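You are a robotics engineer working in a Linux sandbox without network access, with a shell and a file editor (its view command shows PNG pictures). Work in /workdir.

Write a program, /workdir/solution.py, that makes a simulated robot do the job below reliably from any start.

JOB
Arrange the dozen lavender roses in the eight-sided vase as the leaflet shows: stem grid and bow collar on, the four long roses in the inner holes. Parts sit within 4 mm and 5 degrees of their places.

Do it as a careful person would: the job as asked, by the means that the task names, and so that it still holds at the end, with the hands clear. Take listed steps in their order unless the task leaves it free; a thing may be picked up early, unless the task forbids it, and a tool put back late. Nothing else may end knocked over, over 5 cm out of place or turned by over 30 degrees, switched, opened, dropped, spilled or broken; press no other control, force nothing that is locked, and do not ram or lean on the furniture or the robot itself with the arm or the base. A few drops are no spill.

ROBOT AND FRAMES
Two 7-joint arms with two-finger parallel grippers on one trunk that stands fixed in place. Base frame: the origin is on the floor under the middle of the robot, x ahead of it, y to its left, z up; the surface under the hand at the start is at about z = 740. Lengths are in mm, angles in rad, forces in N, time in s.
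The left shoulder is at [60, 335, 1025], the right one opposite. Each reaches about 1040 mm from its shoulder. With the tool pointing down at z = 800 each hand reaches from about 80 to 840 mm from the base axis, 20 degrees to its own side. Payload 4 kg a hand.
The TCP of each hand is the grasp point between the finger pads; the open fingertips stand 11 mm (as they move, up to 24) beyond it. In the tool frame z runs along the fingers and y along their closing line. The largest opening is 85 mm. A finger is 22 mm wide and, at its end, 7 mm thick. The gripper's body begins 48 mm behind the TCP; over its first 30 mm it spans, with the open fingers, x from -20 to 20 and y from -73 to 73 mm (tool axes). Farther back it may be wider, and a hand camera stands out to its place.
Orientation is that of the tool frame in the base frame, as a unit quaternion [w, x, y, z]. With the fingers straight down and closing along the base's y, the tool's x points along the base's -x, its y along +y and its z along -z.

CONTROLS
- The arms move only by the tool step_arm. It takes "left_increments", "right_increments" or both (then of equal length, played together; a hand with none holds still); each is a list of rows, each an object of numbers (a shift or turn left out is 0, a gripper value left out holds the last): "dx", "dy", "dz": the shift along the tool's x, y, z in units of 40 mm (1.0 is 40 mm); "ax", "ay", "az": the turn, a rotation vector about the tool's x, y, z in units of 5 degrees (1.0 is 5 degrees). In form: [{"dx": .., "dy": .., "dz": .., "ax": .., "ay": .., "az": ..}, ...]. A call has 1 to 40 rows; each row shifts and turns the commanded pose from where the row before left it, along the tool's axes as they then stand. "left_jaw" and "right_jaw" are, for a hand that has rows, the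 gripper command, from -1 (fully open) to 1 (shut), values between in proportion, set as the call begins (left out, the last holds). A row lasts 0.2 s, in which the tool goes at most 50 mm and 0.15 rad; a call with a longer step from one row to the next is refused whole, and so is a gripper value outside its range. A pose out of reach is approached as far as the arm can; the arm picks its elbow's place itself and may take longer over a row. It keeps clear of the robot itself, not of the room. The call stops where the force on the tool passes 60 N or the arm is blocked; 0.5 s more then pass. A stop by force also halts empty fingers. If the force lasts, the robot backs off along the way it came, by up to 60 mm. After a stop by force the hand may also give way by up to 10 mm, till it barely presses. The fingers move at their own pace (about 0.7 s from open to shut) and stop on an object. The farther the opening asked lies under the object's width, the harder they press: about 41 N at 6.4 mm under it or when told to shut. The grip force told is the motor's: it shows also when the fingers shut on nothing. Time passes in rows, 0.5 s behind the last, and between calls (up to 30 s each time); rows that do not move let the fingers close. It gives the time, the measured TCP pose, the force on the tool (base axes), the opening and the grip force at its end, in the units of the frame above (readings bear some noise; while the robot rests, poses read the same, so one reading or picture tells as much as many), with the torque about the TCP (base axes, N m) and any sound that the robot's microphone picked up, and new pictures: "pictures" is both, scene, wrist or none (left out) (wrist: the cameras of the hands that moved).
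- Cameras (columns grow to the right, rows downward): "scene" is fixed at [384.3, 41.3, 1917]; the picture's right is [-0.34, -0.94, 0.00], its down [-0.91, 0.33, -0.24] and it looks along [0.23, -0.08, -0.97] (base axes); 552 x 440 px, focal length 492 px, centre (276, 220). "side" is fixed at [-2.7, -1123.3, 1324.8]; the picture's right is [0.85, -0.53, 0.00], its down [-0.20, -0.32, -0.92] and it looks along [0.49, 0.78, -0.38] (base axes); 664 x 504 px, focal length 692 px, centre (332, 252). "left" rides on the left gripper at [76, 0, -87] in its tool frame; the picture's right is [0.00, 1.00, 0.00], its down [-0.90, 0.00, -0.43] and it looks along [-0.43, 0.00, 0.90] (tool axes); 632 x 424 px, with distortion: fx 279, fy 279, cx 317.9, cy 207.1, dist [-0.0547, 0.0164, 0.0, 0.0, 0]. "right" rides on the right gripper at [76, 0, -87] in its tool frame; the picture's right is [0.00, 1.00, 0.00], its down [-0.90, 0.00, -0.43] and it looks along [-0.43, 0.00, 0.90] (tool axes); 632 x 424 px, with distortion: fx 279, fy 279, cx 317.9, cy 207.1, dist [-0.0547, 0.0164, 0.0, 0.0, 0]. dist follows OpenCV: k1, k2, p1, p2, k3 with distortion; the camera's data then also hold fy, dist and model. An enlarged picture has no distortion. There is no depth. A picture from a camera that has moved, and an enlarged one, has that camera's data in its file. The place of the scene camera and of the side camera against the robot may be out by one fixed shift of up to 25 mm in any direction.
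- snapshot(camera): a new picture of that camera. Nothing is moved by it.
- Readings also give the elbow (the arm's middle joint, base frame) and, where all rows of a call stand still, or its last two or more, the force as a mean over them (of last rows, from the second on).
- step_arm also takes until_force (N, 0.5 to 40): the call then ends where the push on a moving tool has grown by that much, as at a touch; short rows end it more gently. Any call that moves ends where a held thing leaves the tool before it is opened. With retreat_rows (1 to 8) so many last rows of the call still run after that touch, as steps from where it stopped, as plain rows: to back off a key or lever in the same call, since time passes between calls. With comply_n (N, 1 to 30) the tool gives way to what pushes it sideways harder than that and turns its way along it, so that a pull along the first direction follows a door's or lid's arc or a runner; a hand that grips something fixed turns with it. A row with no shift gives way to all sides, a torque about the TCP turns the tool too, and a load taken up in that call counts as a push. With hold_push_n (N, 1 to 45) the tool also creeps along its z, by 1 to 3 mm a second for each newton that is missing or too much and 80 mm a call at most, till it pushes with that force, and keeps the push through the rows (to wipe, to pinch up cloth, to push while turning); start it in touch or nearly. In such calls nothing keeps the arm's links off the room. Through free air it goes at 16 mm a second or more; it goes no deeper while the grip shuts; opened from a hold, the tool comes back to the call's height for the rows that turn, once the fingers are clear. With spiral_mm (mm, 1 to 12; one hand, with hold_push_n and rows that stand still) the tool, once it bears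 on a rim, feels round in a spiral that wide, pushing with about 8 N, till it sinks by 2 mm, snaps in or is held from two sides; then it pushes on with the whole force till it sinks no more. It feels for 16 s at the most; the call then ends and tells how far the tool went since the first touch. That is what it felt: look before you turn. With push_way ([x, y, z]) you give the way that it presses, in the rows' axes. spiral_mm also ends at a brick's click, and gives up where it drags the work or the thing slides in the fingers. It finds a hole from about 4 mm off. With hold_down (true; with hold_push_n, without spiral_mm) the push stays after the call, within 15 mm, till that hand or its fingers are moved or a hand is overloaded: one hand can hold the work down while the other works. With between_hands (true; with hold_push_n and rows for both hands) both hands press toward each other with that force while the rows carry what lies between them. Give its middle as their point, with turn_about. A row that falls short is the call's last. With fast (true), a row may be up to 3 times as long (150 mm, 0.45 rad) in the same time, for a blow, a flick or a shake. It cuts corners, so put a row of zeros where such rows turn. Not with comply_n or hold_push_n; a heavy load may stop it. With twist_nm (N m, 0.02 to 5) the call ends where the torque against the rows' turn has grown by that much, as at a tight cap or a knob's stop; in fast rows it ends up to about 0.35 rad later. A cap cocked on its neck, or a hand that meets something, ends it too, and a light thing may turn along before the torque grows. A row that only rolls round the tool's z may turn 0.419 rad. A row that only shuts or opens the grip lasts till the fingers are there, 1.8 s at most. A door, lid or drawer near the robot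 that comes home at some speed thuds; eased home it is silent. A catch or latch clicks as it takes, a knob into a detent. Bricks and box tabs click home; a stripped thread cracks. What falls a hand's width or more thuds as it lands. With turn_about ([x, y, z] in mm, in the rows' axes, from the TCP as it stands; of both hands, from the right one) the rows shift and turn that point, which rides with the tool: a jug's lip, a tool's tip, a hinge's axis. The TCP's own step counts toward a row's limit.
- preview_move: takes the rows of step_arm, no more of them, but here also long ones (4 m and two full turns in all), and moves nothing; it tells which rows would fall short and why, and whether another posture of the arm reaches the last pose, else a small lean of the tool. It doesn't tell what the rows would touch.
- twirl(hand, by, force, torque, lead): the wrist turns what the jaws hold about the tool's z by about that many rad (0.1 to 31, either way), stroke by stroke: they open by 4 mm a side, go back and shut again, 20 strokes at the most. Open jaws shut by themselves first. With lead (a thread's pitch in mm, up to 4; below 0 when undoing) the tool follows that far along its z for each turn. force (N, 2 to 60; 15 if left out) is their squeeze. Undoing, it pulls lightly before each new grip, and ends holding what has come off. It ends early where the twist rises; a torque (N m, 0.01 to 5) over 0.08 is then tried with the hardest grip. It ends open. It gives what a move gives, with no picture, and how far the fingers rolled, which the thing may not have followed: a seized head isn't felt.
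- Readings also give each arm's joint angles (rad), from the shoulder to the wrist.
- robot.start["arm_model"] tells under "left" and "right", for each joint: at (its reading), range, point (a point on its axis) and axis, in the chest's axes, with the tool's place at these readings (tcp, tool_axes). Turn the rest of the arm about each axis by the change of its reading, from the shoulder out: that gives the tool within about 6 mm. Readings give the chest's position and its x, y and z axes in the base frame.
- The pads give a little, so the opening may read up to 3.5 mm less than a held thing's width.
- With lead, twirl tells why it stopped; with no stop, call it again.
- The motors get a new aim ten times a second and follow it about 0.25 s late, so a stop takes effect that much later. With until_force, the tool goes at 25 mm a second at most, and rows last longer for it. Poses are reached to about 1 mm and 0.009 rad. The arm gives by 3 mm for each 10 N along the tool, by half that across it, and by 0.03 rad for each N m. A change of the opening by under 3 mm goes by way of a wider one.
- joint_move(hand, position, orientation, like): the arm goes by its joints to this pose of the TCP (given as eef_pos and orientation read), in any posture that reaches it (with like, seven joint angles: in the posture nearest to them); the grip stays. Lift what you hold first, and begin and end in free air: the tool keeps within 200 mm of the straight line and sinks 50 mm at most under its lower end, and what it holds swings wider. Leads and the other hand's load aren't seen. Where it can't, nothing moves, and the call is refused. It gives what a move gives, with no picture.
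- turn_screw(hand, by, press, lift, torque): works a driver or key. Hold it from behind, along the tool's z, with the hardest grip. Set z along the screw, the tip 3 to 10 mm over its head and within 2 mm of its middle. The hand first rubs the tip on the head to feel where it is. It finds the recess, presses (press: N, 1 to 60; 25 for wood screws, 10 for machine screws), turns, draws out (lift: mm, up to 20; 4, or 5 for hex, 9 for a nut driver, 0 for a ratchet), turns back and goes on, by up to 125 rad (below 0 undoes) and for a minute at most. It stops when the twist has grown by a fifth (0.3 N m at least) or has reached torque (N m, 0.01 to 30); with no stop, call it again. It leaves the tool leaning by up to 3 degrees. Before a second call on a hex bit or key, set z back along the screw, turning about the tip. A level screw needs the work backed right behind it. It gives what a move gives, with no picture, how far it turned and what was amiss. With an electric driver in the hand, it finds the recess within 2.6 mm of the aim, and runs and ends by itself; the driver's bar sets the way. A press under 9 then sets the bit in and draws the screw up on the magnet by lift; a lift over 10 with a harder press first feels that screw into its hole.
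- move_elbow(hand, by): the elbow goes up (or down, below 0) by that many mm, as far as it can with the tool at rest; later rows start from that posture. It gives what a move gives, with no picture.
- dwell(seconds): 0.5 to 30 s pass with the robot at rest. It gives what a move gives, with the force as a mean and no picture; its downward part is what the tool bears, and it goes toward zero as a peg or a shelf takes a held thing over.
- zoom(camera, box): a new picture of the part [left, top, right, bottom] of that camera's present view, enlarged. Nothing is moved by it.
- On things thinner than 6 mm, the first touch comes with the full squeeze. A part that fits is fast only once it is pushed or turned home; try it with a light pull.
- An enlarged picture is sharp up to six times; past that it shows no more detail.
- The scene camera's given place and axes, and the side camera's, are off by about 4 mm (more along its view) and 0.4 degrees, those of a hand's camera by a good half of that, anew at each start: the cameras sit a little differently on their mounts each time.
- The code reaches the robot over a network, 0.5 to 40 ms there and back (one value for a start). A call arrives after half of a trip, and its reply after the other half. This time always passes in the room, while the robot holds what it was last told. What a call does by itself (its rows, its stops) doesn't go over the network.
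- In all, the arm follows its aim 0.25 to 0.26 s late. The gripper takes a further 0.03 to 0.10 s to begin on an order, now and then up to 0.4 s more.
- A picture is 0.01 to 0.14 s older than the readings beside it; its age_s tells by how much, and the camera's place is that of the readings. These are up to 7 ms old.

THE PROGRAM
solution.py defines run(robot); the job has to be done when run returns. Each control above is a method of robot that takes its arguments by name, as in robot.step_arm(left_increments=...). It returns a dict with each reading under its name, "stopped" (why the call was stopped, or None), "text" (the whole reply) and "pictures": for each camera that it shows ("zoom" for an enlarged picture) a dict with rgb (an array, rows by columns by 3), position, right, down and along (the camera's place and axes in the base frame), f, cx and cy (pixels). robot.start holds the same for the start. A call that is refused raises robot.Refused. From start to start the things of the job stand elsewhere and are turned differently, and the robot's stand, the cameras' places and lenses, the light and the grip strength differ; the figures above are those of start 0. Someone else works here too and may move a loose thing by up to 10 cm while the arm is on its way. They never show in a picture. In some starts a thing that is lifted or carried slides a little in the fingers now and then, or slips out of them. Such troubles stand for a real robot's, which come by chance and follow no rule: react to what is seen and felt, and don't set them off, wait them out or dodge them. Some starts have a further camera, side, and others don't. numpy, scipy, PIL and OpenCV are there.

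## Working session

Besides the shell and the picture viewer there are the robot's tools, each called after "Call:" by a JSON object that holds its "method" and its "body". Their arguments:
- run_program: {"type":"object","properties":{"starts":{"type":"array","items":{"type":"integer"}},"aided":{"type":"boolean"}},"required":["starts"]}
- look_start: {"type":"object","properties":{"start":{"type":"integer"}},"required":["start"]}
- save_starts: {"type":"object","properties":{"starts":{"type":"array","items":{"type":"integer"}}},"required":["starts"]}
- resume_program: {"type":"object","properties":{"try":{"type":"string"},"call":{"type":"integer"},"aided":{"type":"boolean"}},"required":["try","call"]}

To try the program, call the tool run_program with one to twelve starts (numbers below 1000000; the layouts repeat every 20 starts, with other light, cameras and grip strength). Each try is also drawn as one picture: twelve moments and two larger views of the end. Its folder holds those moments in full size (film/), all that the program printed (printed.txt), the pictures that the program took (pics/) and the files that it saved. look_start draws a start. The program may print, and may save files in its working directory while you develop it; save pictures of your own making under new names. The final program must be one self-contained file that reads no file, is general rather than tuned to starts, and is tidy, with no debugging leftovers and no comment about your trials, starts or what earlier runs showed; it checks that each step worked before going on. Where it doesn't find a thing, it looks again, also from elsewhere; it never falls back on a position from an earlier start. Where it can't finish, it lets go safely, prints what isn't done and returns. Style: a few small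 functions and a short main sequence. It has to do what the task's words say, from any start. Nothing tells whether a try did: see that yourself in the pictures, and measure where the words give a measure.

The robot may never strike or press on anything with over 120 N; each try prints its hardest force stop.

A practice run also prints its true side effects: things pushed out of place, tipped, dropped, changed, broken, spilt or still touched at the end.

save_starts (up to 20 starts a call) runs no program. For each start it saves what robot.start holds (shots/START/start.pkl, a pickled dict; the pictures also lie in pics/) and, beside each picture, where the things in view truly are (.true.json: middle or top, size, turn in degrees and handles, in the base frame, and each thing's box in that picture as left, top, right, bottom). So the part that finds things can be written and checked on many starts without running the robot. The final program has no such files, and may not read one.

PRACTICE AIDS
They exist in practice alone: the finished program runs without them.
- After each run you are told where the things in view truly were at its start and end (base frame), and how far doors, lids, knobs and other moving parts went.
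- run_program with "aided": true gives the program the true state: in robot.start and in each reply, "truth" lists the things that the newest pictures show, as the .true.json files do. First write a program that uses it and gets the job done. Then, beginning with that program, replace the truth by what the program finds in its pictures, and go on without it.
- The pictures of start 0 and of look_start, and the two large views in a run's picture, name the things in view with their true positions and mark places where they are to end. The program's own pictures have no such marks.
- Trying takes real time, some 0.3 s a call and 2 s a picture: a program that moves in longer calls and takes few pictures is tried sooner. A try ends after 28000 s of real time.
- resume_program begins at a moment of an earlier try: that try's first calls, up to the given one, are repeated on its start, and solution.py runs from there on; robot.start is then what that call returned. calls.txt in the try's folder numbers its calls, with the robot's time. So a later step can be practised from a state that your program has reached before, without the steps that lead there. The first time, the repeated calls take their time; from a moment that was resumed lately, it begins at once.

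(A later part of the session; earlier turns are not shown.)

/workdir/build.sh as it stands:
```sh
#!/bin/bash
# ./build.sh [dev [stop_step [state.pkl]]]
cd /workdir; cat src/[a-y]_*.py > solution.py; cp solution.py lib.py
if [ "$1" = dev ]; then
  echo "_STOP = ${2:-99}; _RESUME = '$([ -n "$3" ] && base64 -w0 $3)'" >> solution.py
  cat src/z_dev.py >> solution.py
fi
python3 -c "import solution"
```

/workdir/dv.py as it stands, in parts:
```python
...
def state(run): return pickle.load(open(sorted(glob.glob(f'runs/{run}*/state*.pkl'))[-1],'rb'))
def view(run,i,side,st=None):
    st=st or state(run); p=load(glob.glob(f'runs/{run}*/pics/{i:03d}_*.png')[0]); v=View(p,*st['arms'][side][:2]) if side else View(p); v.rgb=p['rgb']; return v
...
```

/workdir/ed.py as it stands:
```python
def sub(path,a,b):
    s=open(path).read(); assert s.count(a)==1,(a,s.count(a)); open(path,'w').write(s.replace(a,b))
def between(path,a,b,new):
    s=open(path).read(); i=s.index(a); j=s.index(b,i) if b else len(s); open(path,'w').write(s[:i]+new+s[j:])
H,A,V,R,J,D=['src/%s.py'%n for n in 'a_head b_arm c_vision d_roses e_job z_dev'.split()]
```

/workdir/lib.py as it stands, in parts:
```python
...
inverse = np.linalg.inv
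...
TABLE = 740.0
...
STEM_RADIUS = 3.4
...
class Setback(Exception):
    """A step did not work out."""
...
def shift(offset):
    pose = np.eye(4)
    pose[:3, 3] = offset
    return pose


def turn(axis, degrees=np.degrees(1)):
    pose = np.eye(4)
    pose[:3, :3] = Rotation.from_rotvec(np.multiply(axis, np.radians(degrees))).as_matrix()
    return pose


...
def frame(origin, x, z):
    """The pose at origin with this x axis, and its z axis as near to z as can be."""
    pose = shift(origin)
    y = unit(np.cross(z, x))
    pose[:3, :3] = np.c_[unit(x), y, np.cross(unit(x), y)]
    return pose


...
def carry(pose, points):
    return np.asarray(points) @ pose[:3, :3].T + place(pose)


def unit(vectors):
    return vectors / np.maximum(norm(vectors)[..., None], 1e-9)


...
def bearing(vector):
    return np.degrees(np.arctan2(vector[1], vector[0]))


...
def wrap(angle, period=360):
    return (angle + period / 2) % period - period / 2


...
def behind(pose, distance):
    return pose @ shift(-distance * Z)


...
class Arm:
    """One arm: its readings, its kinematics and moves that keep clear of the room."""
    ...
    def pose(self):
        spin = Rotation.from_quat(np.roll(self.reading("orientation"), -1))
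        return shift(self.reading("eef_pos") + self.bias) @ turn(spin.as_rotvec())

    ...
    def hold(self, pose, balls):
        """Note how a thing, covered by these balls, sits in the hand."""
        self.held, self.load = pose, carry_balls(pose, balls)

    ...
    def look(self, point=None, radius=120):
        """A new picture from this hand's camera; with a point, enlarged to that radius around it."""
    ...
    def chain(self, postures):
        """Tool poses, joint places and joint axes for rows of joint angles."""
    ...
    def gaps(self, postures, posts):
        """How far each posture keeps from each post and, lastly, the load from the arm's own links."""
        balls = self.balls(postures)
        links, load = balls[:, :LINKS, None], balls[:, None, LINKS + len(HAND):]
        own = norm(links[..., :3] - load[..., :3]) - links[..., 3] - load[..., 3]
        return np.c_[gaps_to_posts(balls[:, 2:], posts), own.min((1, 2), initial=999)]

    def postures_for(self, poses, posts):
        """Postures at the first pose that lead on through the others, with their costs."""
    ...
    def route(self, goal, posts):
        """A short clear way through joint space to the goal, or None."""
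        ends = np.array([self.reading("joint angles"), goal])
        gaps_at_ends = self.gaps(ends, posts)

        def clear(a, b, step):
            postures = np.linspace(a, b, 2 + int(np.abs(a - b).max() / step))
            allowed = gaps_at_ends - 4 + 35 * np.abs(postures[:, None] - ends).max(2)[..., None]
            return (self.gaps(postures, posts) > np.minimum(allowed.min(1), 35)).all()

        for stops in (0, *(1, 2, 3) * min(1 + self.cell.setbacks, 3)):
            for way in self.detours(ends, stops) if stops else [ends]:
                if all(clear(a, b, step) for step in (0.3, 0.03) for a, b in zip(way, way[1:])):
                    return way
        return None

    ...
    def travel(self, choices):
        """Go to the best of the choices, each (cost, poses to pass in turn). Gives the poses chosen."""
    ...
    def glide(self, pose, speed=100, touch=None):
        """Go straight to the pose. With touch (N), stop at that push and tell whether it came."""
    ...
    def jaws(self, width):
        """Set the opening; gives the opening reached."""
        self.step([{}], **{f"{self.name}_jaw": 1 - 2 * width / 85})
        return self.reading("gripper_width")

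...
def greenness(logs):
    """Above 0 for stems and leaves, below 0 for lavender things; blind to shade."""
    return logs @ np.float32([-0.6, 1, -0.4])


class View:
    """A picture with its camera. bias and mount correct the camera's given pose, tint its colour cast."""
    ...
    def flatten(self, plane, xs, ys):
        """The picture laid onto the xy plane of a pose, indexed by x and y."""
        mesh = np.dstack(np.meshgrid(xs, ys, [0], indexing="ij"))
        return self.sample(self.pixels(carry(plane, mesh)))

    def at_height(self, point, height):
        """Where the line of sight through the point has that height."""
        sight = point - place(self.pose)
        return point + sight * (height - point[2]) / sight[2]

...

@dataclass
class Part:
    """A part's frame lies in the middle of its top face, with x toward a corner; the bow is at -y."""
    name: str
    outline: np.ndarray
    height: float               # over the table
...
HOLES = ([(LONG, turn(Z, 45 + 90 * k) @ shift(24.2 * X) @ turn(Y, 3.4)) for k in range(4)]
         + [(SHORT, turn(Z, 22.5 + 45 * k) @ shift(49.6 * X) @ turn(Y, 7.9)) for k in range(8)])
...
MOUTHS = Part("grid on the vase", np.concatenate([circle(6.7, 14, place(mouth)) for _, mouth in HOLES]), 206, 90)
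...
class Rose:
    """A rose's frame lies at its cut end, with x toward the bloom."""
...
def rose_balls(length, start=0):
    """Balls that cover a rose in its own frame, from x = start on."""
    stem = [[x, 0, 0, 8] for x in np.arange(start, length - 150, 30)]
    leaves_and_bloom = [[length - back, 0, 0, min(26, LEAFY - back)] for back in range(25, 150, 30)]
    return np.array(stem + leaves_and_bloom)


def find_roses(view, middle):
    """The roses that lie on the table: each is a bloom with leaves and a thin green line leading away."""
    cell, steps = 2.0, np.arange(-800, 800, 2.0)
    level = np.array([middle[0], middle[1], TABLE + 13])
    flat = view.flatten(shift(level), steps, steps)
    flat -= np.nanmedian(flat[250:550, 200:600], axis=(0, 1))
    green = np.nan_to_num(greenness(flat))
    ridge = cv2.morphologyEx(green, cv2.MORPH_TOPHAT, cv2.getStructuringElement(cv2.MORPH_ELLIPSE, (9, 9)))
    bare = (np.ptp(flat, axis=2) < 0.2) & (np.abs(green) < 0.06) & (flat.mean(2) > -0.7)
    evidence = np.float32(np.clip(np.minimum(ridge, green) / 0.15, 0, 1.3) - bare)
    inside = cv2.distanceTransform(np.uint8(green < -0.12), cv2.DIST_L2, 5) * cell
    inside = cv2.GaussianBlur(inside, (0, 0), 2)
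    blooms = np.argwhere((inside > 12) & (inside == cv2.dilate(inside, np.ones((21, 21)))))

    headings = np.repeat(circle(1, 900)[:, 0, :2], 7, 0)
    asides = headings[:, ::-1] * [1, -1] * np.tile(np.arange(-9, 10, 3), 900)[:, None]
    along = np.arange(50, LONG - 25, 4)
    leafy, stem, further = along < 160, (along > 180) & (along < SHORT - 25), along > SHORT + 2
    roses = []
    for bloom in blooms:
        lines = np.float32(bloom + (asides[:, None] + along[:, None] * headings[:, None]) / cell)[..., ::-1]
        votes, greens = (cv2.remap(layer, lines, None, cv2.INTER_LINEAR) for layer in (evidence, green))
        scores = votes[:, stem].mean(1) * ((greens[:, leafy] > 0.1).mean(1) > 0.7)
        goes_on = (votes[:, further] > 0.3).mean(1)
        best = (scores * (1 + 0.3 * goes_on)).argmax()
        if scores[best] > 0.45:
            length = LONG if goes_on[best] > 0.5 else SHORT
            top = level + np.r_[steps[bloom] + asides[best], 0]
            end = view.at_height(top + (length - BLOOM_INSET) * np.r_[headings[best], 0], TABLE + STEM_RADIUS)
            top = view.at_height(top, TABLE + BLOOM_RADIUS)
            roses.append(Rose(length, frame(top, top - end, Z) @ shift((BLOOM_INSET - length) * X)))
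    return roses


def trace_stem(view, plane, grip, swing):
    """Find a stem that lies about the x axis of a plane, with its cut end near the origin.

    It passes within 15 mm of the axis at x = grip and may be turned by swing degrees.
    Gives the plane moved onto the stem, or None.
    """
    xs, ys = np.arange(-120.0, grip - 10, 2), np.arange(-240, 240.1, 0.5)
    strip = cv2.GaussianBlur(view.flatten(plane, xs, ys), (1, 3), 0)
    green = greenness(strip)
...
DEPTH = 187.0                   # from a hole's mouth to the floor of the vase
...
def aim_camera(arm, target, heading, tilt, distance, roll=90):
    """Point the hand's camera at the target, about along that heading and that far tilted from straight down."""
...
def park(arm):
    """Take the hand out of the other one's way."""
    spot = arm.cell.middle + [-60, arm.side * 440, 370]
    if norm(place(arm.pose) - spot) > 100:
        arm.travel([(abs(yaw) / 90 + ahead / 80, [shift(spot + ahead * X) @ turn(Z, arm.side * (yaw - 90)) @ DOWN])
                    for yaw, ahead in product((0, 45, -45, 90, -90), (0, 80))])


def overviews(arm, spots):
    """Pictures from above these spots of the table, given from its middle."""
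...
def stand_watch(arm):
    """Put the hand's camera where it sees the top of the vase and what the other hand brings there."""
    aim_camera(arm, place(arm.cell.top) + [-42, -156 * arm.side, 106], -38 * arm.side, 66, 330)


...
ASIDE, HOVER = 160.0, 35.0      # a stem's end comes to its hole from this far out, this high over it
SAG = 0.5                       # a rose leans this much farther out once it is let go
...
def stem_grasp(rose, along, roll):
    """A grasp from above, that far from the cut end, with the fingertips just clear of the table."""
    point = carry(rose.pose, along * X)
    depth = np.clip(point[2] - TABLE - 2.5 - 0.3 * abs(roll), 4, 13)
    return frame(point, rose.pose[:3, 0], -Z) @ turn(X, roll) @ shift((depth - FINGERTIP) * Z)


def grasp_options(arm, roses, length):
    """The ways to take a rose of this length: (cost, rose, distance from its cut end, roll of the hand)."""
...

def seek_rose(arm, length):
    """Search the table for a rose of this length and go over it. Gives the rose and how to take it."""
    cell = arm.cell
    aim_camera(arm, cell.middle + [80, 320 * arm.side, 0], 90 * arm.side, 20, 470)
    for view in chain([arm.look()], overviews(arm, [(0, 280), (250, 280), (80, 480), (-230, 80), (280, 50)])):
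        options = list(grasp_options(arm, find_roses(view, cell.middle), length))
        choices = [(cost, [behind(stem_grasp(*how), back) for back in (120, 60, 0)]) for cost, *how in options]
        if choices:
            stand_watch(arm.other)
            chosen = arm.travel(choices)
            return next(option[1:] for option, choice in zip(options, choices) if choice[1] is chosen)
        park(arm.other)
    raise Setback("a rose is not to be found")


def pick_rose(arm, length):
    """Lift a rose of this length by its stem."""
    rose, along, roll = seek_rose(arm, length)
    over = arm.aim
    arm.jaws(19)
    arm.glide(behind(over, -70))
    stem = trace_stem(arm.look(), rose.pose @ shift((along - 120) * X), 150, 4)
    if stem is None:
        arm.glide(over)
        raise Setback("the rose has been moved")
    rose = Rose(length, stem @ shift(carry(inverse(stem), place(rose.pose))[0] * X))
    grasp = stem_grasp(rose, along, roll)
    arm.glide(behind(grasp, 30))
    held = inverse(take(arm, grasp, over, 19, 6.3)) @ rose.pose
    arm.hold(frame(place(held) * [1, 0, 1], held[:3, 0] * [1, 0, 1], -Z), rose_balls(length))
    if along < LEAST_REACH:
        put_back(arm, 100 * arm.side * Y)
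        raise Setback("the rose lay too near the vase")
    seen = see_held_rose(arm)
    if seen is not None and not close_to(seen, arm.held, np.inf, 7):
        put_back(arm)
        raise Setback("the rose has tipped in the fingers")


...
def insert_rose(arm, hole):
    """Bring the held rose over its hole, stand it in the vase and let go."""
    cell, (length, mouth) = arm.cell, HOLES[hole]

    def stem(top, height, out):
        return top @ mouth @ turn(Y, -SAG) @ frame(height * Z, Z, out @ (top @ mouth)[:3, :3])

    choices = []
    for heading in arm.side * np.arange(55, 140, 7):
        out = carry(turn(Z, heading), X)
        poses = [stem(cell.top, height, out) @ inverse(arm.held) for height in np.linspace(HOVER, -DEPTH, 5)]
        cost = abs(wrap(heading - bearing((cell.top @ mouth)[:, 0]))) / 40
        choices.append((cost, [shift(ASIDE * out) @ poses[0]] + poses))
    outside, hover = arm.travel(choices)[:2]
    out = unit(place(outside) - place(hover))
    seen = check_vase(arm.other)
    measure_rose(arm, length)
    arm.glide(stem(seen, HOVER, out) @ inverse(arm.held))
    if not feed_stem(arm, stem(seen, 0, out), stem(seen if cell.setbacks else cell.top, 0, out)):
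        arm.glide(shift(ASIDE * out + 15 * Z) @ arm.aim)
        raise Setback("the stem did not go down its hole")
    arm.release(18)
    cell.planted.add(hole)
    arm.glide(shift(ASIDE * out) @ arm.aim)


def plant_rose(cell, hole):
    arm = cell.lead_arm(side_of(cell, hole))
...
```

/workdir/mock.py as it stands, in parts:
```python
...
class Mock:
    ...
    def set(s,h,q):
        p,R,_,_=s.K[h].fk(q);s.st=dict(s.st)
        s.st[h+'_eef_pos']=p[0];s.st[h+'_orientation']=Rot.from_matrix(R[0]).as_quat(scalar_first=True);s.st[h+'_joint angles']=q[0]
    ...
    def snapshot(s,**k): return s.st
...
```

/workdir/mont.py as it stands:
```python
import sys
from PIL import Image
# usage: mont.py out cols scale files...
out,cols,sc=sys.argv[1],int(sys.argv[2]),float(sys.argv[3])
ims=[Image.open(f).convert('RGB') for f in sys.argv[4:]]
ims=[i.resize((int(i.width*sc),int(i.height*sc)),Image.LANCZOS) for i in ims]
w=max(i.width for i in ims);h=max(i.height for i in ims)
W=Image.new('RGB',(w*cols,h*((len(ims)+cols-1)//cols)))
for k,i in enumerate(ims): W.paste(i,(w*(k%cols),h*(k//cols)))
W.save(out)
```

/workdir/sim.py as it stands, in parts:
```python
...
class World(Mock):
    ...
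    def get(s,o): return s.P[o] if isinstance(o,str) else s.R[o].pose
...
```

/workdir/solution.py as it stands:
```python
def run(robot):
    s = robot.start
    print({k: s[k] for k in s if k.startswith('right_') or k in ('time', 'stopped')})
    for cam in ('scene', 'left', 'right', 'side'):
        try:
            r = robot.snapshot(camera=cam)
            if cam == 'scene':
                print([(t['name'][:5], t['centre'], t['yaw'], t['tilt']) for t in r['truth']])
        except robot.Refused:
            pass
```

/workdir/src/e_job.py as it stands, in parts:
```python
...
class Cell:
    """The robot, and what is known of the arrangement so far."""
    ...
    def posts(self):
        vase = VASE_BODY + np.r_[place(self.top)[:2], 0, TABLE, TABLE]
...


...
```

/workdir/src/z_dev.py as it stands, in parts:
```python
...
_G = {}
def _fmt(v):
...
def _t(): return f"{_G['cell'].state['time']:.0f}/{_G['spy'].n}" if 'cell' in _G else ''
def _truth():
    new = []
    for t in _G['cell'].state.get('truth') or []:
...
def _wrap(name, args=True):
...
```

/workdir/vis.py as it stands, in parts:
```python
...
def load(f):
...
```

Call:
{"method": "resume_program", "body": {"try": "036_start537", "call": 343, "aided": true}}

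```text
start 537: the program ran to its end; ended at 613 s after 4 calls; force stops 0; side effects: dz short is still touched; picture: runs/038_start537/film.png
truly, at the start (base frame, mm): eight-sided vase middle [500.0, -10.0, 840.0], turned -68.0 degrees; stem grid middle [342.0, -10.0, 774.0], turned -68.0 degrees; bow collar middle [680.0, -10.0, 755.0], turned 90.0 degrees; long lavender rose middle [646.0, 362.0, 754.0], turned 180.0 degrees; long lavender rose middle [646.0, 273.0, 754.0], turned 180.0 degrees; long lavender rose middle [646.0, -293.0, 754.0], turned 180.0 degrees; long lavender rose middle [645.0, -382.0, 754.0], turned 180.0 degrees; short lavender rose middle [524.0, 318.0, 754.0], turned 0.0 degrees; short lavender rose middle [524.0, 228.0, 754.0], turned 0.0 degrees; short lavender rose middle [524.0, 168.0, 754.0], turned 0.0 degrees; short lavender rose middle [524.0, 108.0, 754.0], turned 0.0 degrees; short lavender rose middle [524.0, -128.0, 754.0], turned 0.0 degrees; short lavender rose middle [524.0, -188.0, 754.0], turned 0.0 degrees; short lavender rose middle [524.0, -248.0, 754.0], turned 0.0 degrees; short lavender rose middle [524.0, -338.0, 754.0], turned 0.0 degrees; folded baby t-shirt middle [513.0, -558.0, 775.0], turned -90.0 degrees
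truly, at the end (base frame, mm): eight-sided vase middle [500.0, -10.0, 840.0], turned -68.0 degrees; stem grid middle [500.0, -9.0, 938.0], turned -68.0 degrees; bow collar middle [495.0, -14.0, 933.0], turned -66.0 degrees; long lavender rose middle [513.0, 22.0, 1109.0], turned -103.0 degrees; long lavender rose middle [468.0, 5.0, 1109.0], turned -83.0 degrees; long lavender rose middle [529.0, -24.0, 1109.0], turned 91.0 degrees; long lavender rose middle [487.0, -40.0, 1109.0], turned 76.0 degrees; short lavender rose middle [524.0, 318.0, 754.0], turned 0.0 degrees; short lavender rose middle [524.0, 228.0, 754.0], turned 0.0 degrees; short lavender rose middle [524.0, 168.0, 754.0], turned 0.0 degrees; short lavender rose middle [524.0, 108.0, 754.0], turned 0.0 degrees; short lavender rose middle [524.0, -128.0, 754.0], turned 0.0 degrees; short lavender rose middle [541.0, -51.0, 1007.0], turned 98.0 degrees; short lavender rose middle [441.0, -9.0, 1007.0], turned 84.0 degrees; short lavender rose middle [475.0, -312.0, 1101.0], turned 67.0 degrees; folded baby t-shirt middle [513.0, -558.0, 775.0], turned -90.0 degrees
{'stopped': None, 'time': 612.4, 'right_eef_pos': [491.8, -307.2, 1144.7], 'right_orientation': [-0.34, 0.779, 0.361, 0.383], 'right_wrist_force': [-0.8, -0.5, 0.4], 'right_ft_torque': [0.01, 0.04, 0.03], 'right_gripper_width': 5.9, 'right_finger_force': 28.3, 'right_joint angles': [-1.396, 0.52, -1.168, 1.731, -0.66, 1.148, 1.449], 'right_elbow': [84.2, -534.0, 1391.7]}
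[('eight', [500.0, -10.0, 840.0], -68.0, 0), ('stem ', [500.0, -9.0, 938.0], -68.0, 0), ('bow c', [495.0, -14.0, 933.0], -66.0, 0), ('long ', [513.0, 22.0, 1109.0], -103.0, 3), ('long ', [468.0, 5.0, 1109.0], -83.0, 3), ('long ', [529.0, -24.0, 1109.0], 91.0, 3), ('long ', [487.0, -40.0, 1109.0], 76.0, 3), ('short', [524.0, 318.0, 754.0], 0.0, 87), ('short', [524.0, 228.0, 754.0], 0.0, 87), ('short', [524.0, 168.0, 754.0], 0.0, 87), ('short', [524.0, 108.0, 754.0], 0.0, 87), ('short', [524.0, -128.0, 754.0], 0.0, 87), ('short', [541.0, -51.0, 1007.0], 98.0, 9), ('short', [441.0, -9.0, 1007.0], 84.0, 8), ('short', [475.0, -312.0, 1101.0], 66.0, 33), ('folde', [513.0, -558.0, 775.0], -90.0, 0)]
```

```bash
cd /workdir; ls runs/03[78]*/pics | grep png; python3 mont.py /tmp/m.png 3 1 $(ls runs/038_start537/pics/*.png | tail -3) $(ls runs/037_start537/pics/*.png | tail -3); grep -h -e WIDTH -e "left the tool" runs/0[23]*/printed.txt | cut -c1-150 | head -30
```

```text
390_scene.png
391_left.png
392_right.png
393_side.png
389_scene.png
390_left.png
391_right.png
392_side.png
    WIDTH 964.2 533 step_arm left 5.9 -> 0.0 [523.9, 176.0, 800.8]
    STOP 964.9 534 step_arm stopped in row 1 (left hand): the held thing left the tool; the commanded pose is now the measured one
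965/534 take SETBACK stopped in row 1 (left hand): the held thing left the tool; the commanded pose is now the measured one
965/534 !!!!! SETBACK stopped in row 1 (left hand): the held thing left the tool; the commanded pose is now the measured one
    WIDTH 568.1 321 step_arm right 6.0 -> 0.0 [521.4, -287.9, 797.7]
    STOP 568.8 322 step_arm stopped in row 1 (right hand): the held thing left the tool; the commanded pose is now the measured one
569/322 take SETBACK stopped in row 1 (right hand): the held thing left the tool; the commanded pose is now the measured one
569/322 !!!!! SETBACK stopped in row 1 (right hand): the held thing left the tool; the commanded pose is now the measured one
plant rose: stopped in row 1 (right hand): the held thing left the tool; the commanded pose is now the measured one
    WIDTH 376.2 198 joint_move right 5.9 -> 0.0 [590.4, -95.9, 1209.9]
    STOP 376.2 198 joint_move stopped (right hand): the held thing left the tool; the commanded pose is now the measured one
376/198 insert_rose SETBACK stopped (right hand): the held thing left the tool; the commanded pose is now the measured one
376/198 !!!!! SETBACK stopped (right hand): the held thing left the tool; the commanded pose is now the measured one
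plant rose: stopped (right hand): the held thing left the tool; the commanded pose is now the measured one
    WIDTH 295.3 146 step_arm left 5.9 -> 0.0 [611.7, 323.2, 829.7]
    STOP 295.3 146 step_arm stopped in row 4 (left hand): the held thing left the tool; the commanded pose is now the measured one
295/146 take SETBACK stopped in row 4 (left hand): the held thing left the tool; the commanded pose is now the measured one
295/146 !!!!! SETBACK stopped in row 4 (left hand): the held thing left the tool; the commanded pose is now the measured one
plant rose: stopped in row 4 (left hand): the held thing left the tool; the commanded pose is now the measured one
    WIDTH 890.9 491 step_arm left 6.1 -> 0.0 [517.0, 467.2, 890.4]
    STOP 890.9 491 step_arm stopped in row 5 (left hand): the held thing left the tool; the commanded pose is now the measured one
891/491 take SETBACK stopped in row 5 (left hand): the held thing left the tool; the commanded pose is now the measured one
891/491 !!!!! SETBACK stopped in row 5 (left hand): the held thing left the tool; the commanded pose is now the measured one
plant rose: stopped in row 5 (left hand): the held thing left the tool; the commanded pose is now the measured one
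    WIDTH 272.3 138 joint_move left 6.0 -> 0.0 [613.6, 373.3, 887.9]
    STOP 272.3 138 joint_move stopped (left hand): the held thing left the tool; the commanded pose is now the measured one
272/138 !!!!! SETBACK stopped (left hand): the held thing left the tool; the commanded pose is now the measured one
plant rose: stopped (left hand): the held thing left the tool; the commanded pose is now the measured one
    WIDTH 607.9 336 step_arm right 6.1 -> 0.0 [577.2, -238.7, 798.3]
    STOP 608.7 337 step_arm stopped in row 2 (right hand): the held thing left the tool; the commanded pose is now the measured one
```

View /tmp/m.png

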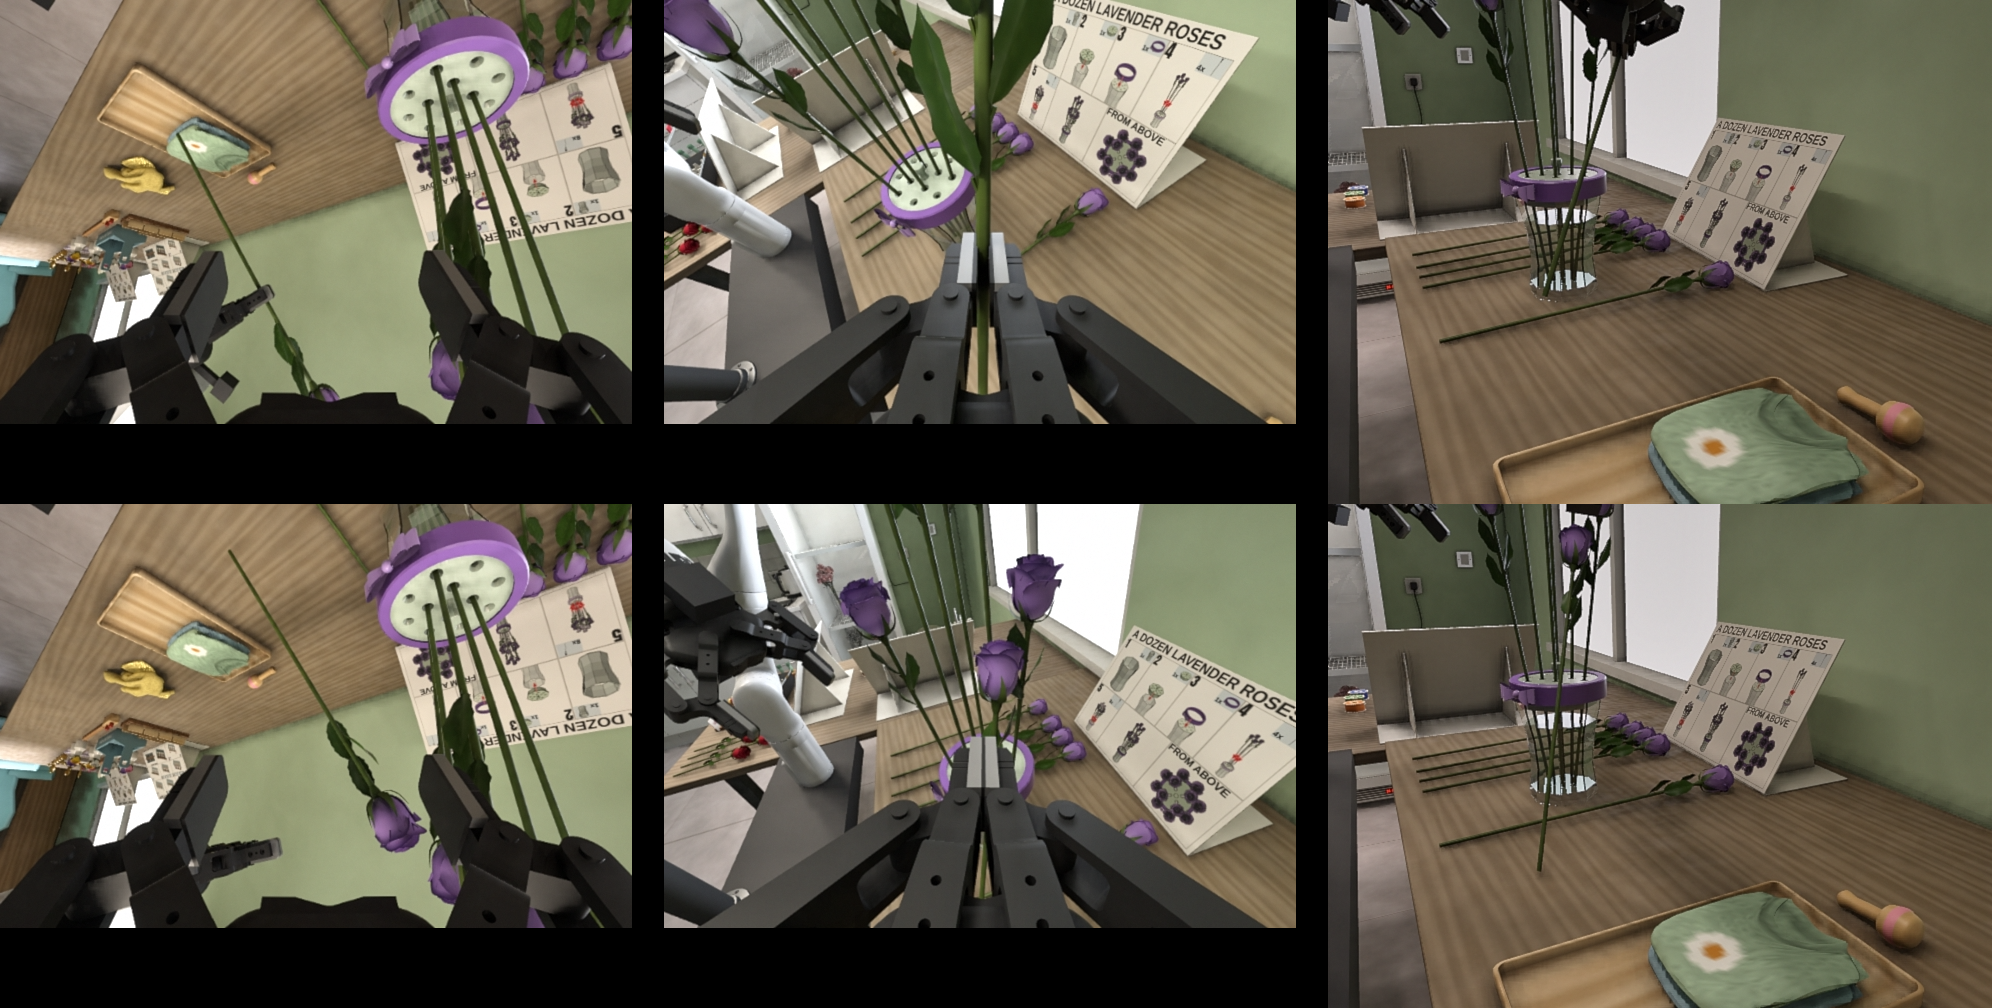

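```bash
cd /workdir && ./build.sh; cat > t41.py <<'E'
from sim import *
def go(a):
    x,y=a; W=World(18,0); c=W.cell=lib.Cell(W); c.top=shift([x-450,y-40,6])@W.P['vase']; c.crown=MOUTHS; c.middle=np.array([max(450,x-50),40,740.])
    out=f'{x:4d},{y:4d} '
    for b in (180,0):
      hole=min(range(4,12),key=lambda h:abs(wrap(bearing((c.top@HOLES[h][1])[:,0])-b))); c.planted=set(range(4)); length,mouth=HOLES[hole]
      for arm in c.arms.values():
        arm.hold(frame([-305,0,12],X,-Z),rose_balls(length))
        def stem(top,height,o): return top@mouth@turn(Y,-SAG)@frame(height*Z,Z,o@(top@mouth)[:3,:3])
        s=''
        for heading in arm.side*(np.arange(83,113,3.5) if b else np.arange(62,95,3.5)):
          o=carry(turn(Z,heading),X); poses=[stem(c.top,h,o)@inverse(arm.held) for h in np.linspace(HOVER,-DEPTH,5)]
          P=[shift(ASIDE*o)@poses[0]]+poses
          c.setbacks=0; r=arm.postures_for(P,c.posts()); c.setbacks=4
          s+=str(min(9,int(r[0][0]/2))) if r else '+' if arm.postures_for(P,c.posts()) else '.'
        out+=f' | {b} {arm.name[0]} {s}'
    return out
from multiprocessing import Pool
with Pool(maxtasksperchild=1) as p:
    for r in p.imap(go,list(product((380,415,450,500,550,610),(-90,-10,60,140,210)))): print(r,flush=True)
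E
time python3 t41.py
```

```text
 380, -90  | 180 l +++...... | 180 r +++...... | 0 l 11222333++ | 0 r 32222233++
 380, -10  | 180 l +........ | 180 r ++....... | 0 l 11222333++ | 0 r 22222233++
 380,  60  | 180 l ++....... | 180 r +++...... | 0 l 22222333++ | 0 r 11222233++
 380, 140  | 180 l +++5..... | 180 r +++69.... | 0 l ..333333++ | 0 r 11222233++
 380, 210  | 180 l +++445... | 180 r +++55556. | 0 l ....+444++ | 0 r 11222233++
 415, -90  | 180 l +++59.... | 180 r +++56.... | 0 l 11222333++ | 0 r ..322233++
 415, -10  | 180 l ++....... | 180 r +++8..... | 0 l 22222333++ | 0 r 22222233++
 415,  60  | 180 l +++5..... | 180 r +++9..... | 0 l .2222333++ | 0 r 22222233++
 415, 140  | 180 l +++455... | 180 r +++5556.. | 0 l ...33333++ | 0 r 11222233++
 415, 210  | 180 l +++34444. | 180 r +++444446 | 0 l .....+44++ | 0 r 11222233++
 450, -90  | 180 l +++9555.. | 180 r +++455... | 0 l .2222333++ | 0 r ...33333++
 450, -10  | 180 l +++...... | 180 r +++589... | 0 l .3222333++ | 0 r ..222233++
 450,  60  | 180 l +++45.... | 180 r +++959... | 0 l ..333333++ | 0 r .2222233++
 450, 140  | 180 l +++3444.. | 180 r +++944555 | 0 l ....3334++ | 0 r .2222233++
 450, 210  | 180 l +++333334 | 180 r +++544334 | 0 l ......44++ | 0 r .2222233++
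 500, -90  | 180 l +++449444 | 180 r +++433458 | 0 l ...22333++ | 0 r .....333++
 500, -10  | 180 l +++3.5... | 180 r +++44799. | 0 l ...33333++ | 0 r ....3233++
 500,  60  | 180 l +++334... | 180 r +++549445 | 0 l ....3333++ | 0 r ...22233++
 500, 140  | 180 l +++33333. | 180 r +++448333 | 0 l ......44++ | 0 r ...22233++
 500, 210  | 180 l +++333323 | 180 r +++444333 | 0 l .......5++ | 0 r ...22233++
 550, -90  | 180 l +++334393 | 180 r +++433336 | 0 l .....333++ | 0 r ......43++
 550, -10  | 180 l +++334434 | 180 r +++434444 | 0 l .....334++ | 0 r .....333++
 550,  60  | 180 l +++3333.. | 180 r +++444394 | 0 l ......44++ | 0 r .....333++
 550, 140  | 180 l +++333223 | 180 r +++433342 | 0 l .......4++ | 0 r .....333++
 550, 210  | 180 l +++333222 | 180 r +++433343 | 0 l .........+ | 0 r .....333++
 610, -90  | 180 l +++333332 | 180 r +++433222 | 0 l .......4++ | 0 r .........+
 610, -10  | 180 l +++333333 | 180 r +++433333 | 0 l .......4++ | 0 r ........++
 610,  60  | 180 l +++332233 | 180 r +++433322 | 0 l ........++ | 0 r .......3++
 610, 140  | 180 l +++332222 | 180 r +++433322 | 0 l .........+ | 0 r .......3++
 610, 210  | 180 l +++333222 | 180 r +++433322 | 0 l .......... | 0 r ........++
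real	1m3.158s
user	2m3.339s
sys	0m0.975s
```

```bash
cd /workdir && python3 - <<'E'
from ed import *
between(R,"def find_roses","    inside = cv2.distanceTransform",'''def table_map(view, level):
    """The picture laid flat around that point: how green each place is, and how much it is stem and not bare table."""
    flat = view.flatten(shift(level), MAP_STEPS, MAP_STEPS)
    flat -= np.nanmedian(flat[250:550, 200:600], axis=(0, 1))
    green = np.nan_to_num(greenness(flat))
    ridge = cv2.morphologyEx(green, cv2.MORPH_TOPHAT, cv2.getStructuringElement(cv2.MORPH_ELLIPSE, (9, 9)))
    bare = (np.ptp(flat, axis=2) < 0.2) & (np.abs(green) < 0.06) & (flat.mean(2) > -0.7)
    return green, np.float32(np.clip(np.minimum(ridge, green) / 0.15, 0, 1.3) - bare)


def find_roses(view, middle):
    """The roses that lie on the table: each is a bloom with leaves and a thin green line leading away."""
    level = middle + 13 * Z
    green, evidence = table_map(view, level)
''')
sub(R,"cv2.DIST_L2, 5) * cell","cv2.DIST_L2, 5) * MAP_CELL")
sub(R,"headings[:, None]) / cell)","headings[:, None]) / MAP_CELL)")
sub(R,"np.r_[steps[bloom]","np.r_[MAP_STEPS[bloom]")
sub(R,"\n\n\n@dataclass\nclass Rose","\nMAP_CELL = 2.0\nMAP_STEPS = np.arange(-800, 800, MAP_CELL)\n\n\n@dataclass\nclass Rose")
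sub(R,"def trace_stem",'''def find_leaning_stem(views, middle):
    """A dropped rose may lean on something: the pose of a line up from the table that the views agree on, or None."""
    def votes(points):
        spots = [(view.at_height(points, TABLE) - middle - MAP_STEPS[0])[..., 1::-1] / MAP_CELL for view in views]
        return sum(cv2.remap(layer, np.float32(spot), None, cv2.INTER_LINEAR) for layer, spot in zip(layers, spots))

    layers = [table_map(view, middle)[1] for view in views]
    table = middle + np.dstack(np.meshgrid(MAP_STEPS[::2], MAP_STEPS[::2], [0]))
    cloud = np.vstack([points[votes(points) > 2] for points in (table + height * Z for height in range(35, 200, 4))])
    if len(cloud) < 2:
        return None
    low, high = np.random.default_rng(0).choice(cloud, (2, 30000))
    ways = unit(high - low)
    ends = low - ways * (low[:, 2:] - TABLE - STEM_RADIUS) / np.maximum(ways[:, 2:], 0.1)
    scores = votes(ends[:, None] + np.arange(10, 320, 10)[:, None] * ways[:, None]).mean(1)
    scores *= (ways[:, 2] > 0.12) & (ways[:, 2] < 0.93)
    best = scores.argmax()
    print(len(cloud), scores[best], ends[best], ways[best]*100)
    return frame(ends[best], ways[best], Z) if scores[best] > 1.8 else None


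def trace_stem''')
sub(V,"return point + sight * (height - point[2]) / sight[2]","return point + sight * (height - point[..., 2:]) / sight[..., 2:]")
E
./build.sh; cat > t42.py <<'E'
import glob,sys,lib,time
from lib import *
from vis import load
np.set_printoptions(precision=1,suppress=True,linewidth=200)
def T(run,h,mid,sets):
    d=f'runs/{run}/pics/'; tint=View(load(sorted(glob.glob(d+f'*_{h}.png'))[0])).tint
    for s in sets:
        t=time.time(); print(s,end=' '); find_leaning_stem([View(load(d+f'{n}_{h}.png'),tint=tint) for n in s],np.r_[mid,740.])
    print(time.time()-t)
if __name__=='__main__':
  T('036_start537','right',(500,-10),[(493,499,502,504),(499,502,504),(493,499,502,504,507,511),(529,534,536,538),(529,534,536,538,542,547),(553,557,559,561)])
  T('035_start334','right',(450,40),[(456,463,465,467),(456,463,465,467,470,474),(476,478,481,483)])
E
python3 t42.py; python3 mont.py /tmp/m.png 3 0.8 runs/036_start537/pics/{493,499,502,504,507,511}_right.png
```

```text
(493, 499, 502, 504) 809 3.944108 [ 313.6 -377.5  743.4] [42.3 71.8 55.2]
(499, 502, 504) 488 2.661128 [ 314.7 -371.9  743.4] [43.1 70.3 56.7]
(493, 499, 502, 504, 507, 511) 3114 5.1589975 [ 310.6 -386.7  743.4] [42.3 72.8 54. ]
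(529, 534, 536, 538) 1097 3.039709 [ 230.3 -195.2  743.4] [71.  33.9 61.7]
(529, 534, 536, 538, 542, 547) 3473 3.7659705 [ 235.8 -185.8  743.4] [70.6 31.7 63.3]
(553, 557, 559, 561) 902 3.8403625 [ 229.9 -198.   743.4] [71.  33.9 61.7]
1.8026518821716309
(456, 463, 465, 467) 359 2.8356638 [ 329.9 -286.5  743.4] [98.6  5.2 15.6]
(456, 463, 465, 467, 470, 474) 2052 2.3475587 [583.9 291.7 743.4] [-97.3 -13.9  18.5]
(476, 478, 481, 483) 342 3.002283 [ 298.3 -286.5  743.4] [99.   4.5 13.5]
1.7001252174377441/workdir/lib.py:417: RuntimeWarning: divide by zero encountered in divide
  return point + sight * (height - point[..., 2:]) / sight[..., 2:]
/workdir/lib.py:417: RuntimeWarning: invalid value encountered in divide
  return point + sight * (height - point[..., 2:]) / sight[..., 2:]
```

View /tmp/m.png

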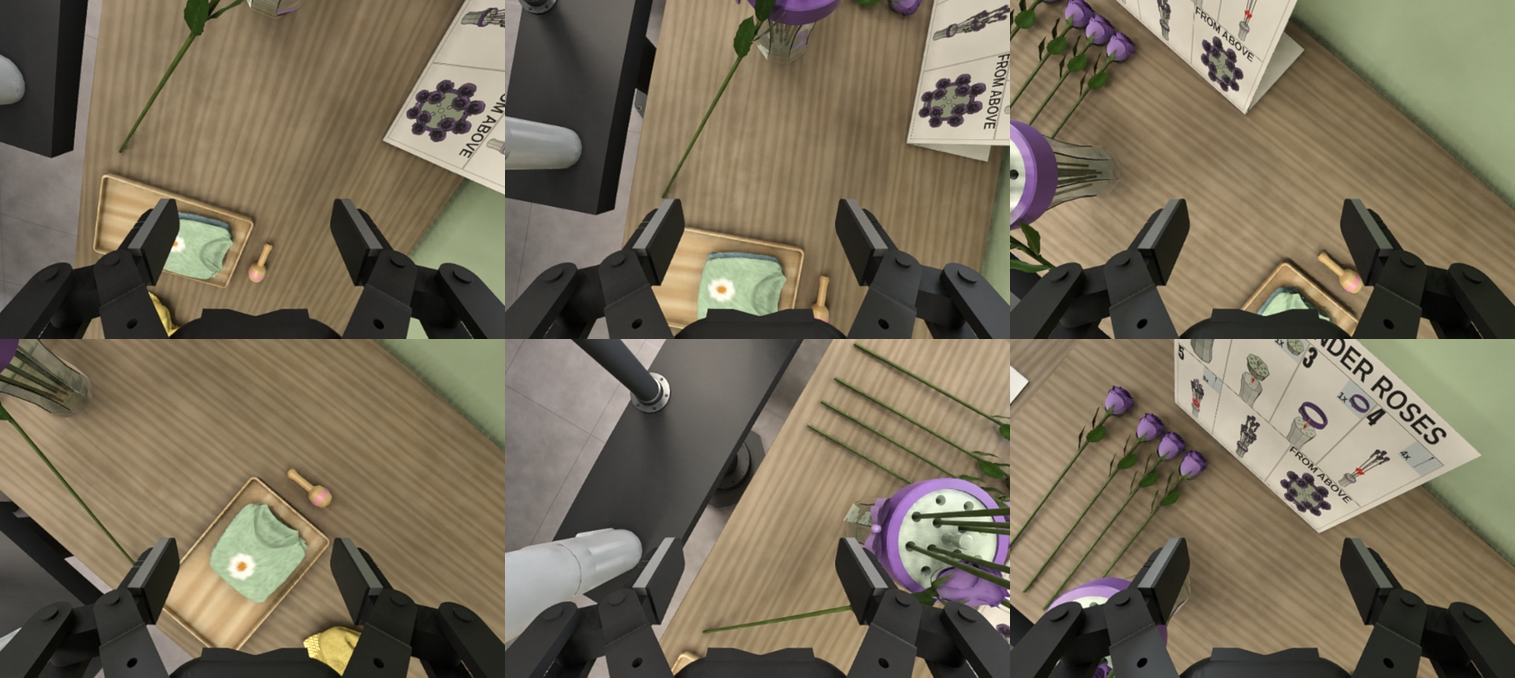

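```bash
cd /workdir && python3 - <<'E'
from ed import *
between(R,"    if len(cloud) < 2:","def trace_stem",'''    low, high = np.random.default_rng(0).choice(np.r_[cloud, [middle]], (2, 30000))
    ways = unit(high - low)
    slanting = (ways[:, 2] > 0.25) & (ways[:, 2] < 0.95)
    if not slanting.any():
        return None
    low, ways = low[slanting], ways[slanting]
    ends = low - ways * (low[:, 2:] - TABLE - STEM_RADIUS) / ways[:, 2:]
    scores = votes(ends[:, None] + np.arange(10, 320, 10)[:, None] * ways[:, None]).mean(1)
    best = scores.argmax()
    return frame(ends[best], ways[best], Z) if scores[best] > 2.3 else None


''')
between(J,"def seek_rose","def pick_rose",'''def rose_sightings(arm, length):
    """The roses found in ever more pictures of the table; after most setbacks, first a leaning one."""
    cell, spots = arm.cell, [(0, 280), (250, 280), (80, 480), (-230, 80), (280, 50)]
    if cell.setbacks % 4:
        park(arm.other)
        leaning = find_leaning_stem([*overviews(arm, spots)] or [arm.look()], cell.middle)
        if leaning is not None:
            yield [Rose(length, leaning)]
    aim_camera(arm, cell.middle + [80, 320 * arm.side, 0], 90 * arm.side, 20, 470)
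    for view in chain([arm.look()], overviews(arm, spots)):
        yield find_roses(view, cell.middle)
        park(arm.other)


def seek_rose(arm, length):
    """Search the table for a rose of this length and go over it. Gives the rose and how to take it."""
    for roses in rose_sightings(arm, length):
        options = list(grasp_options(arm, roses, length))
        choices = [(cost, [behind(stem_grasp(*how), back) for back in (120, 60, 0)]) for cost, *how in options]
        if choices:
            stand_watch(arm.other)
            chosen = arm.travel(choices)
            return next(option[1:] for option, choice in zip(options, choices) if choice[1] is chosen)
    raise Setback("a rose is not to be found")


''')
sub(J,'''    arm.glide(behind(over, -70))
    stem = trace_stem(arm.look(), rose.pose @ shift((along - 120) * X), 150, 4)
    if stem is None:''','''    blocked = arm.glide(behind(over, -70), 25, touch=5)
    stem = trace_stem(arm.look(), rose.pose @ shift((along - 120) * X), 150, 4)
    if blocked or stem is None:''')
sub(J,"    for heading in arm.side * np.arange(55, 140, 7):\n        out","    for heading in arm.side * np.arange(55, 130, 3.5):\n        out")
sub(J,'''    cell.planted.add(hole)
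    arm.glide(shift(ASIDE * out) @ arm.aim)
''','''    cell.planted.add(hole)
    with suppress(Setback):         # down here the arm may be at the end of its range
        arm.glide(shift(45 * out + 10 * Z) @ arm.aim)
    arm.glide(outside)
''')
sub(A,'''            allowed = gaps_at_ends - 4 + 35 * np.abs(postures[:, None] - ends).max(2)[..., None]
            return (self.gaps(postures, posts) > np.minimum(allowed.min(1), 35)).all()''','''            allowed = gaps_at_ends - 4 + margin * np.abs(postures[:, None] - ends).max(2)[..., None]
            return (self.gaps(postures, posts) > np.minimum(allowed.min(1), margin)).all()''')
sub(A,"        gaps_at_ends = self.gaps(ends, posts)\n","        gaps_at_ends, margin = self.gaps(ends, posts), 35 - 2 * self.cell.setbacks\n")
E
./build.sh; cat > drop_hook.txt <<'E'

_fl = Arm.follow; _ir = insert_rose; _R = np.random.default_rng()
def insert_rose(arm, hole):
    _G['drop'] = hole not in _G.setdefault('tried', set()) and _R.random() < (_PL if hole < 4 else _PS); _G['tried'].add(hole)
    try: return _ir(arm, hole)
    finally: _G['drop'] = False
def _follow(self, way, pose, hop):
    if not _G.get('drop'): return _fl(self, way, pose, hop)
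    _G['drop'] = False
    s = np.r_[0, np.cumsum(np.abs(np.diff(way, axis=0)).max(1))]; f = _R.uniform(.1, 1); t = f * s[-1]
    q = np.array([np.interp(t, s, c) for c in np.array(way).T])
    _fl(self, np.r_[np.array(way)[s < t], [q]], self.chain(q[None])[0][0], hop)
    print(_t(), '!!!!! DROP at', round(f, 2), _fmt(self.pose), 'elev', round(np.degrees(np.arcsin(self.pose[2, 0]))))
    self.jaws(14); self.jaws(0); self.cell.robot.dwell(seconds=2)
    o = self.cell.robot.snapshot(camera='scene'); self.cell.state['truth'] = o.get('truth'); _truth()
    raise Setback('dropped')
Arm.follow = _follow
_wrap('find_leaning_stem', False)
E
sed 's/    best = scores.argmax()\n//; s/^    return frame(ends\[best\], ways\[best\], Z) if/    print(len(cloud), scores[best], ends[best], ways[best]*100)\n&/' -i lib.py; python3 t42.py; ./build.sh; python3 sim.py 18,1 0,3 
./build.sh dev 15; echo "_PL,_PS=0.25,0.5" >> solution.py; cat drop_hook.txt >> solution.py;  sed 's/^    return frame(ends\[best\], ways\[best\], Z) if/    print("LEAN", len(views), len(cloud), scores[best], ends[best], ways[best]*100)\n&/' -i solution.py; python3 -c "import solution"
```

```text
(493, 499, 502, 504) 809 3.9514518 [ 313.6 -377.5  743.4] [42.3 72.5 54.4]
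(499, 502, 504) 488 2.6578376 [ 315.3 -370.   743.4] [43.1 69.5 57.5]
(493, 499, 502, 504, 507, 511) 3114 5.184353 [ 310.7 -384.1  743.4] [43.  71.7 54.9]
(529, 534, 536, 538) 1097 3.0419514 [ 231.1 -195.1  743.4] [70.7 33.3 62.4]
(529, 534, 536, 538, 542, 547) 3473 3.7832248 [ 232.6 -192.3  743.4] [70.2 32.5 63.4]
(553, 557, 559, 561) 902 3.8521032 [ 232.3 -194.3  743.4] [70.8 32.4 62.7]
1.6226177215576172
(456, 463, 465, 467) 359 1.7392299 [ 378.2 -282.6  743.4] [96.7  4.2 25.2]
(456, 463, 465, 467, 470, 474) 2052 2.0868359 [507.8 293.3 743.4] [-94.2 -20.9  26.2]
(476, 478, 481, 483) 342 1.6494627 [ 366.9 -283.3  743.4] [96.7  4.2 25.2]
1.6007270812988281
18/0 [450.  40.] t=799.1 cpu=83 
1/0 [441. 143.] t=779.3 cpu=85 
18/3 [450.  40.] t=784.6 cpu=78 
1/3 [441. 143.] t=763.1 cpu=85 
```

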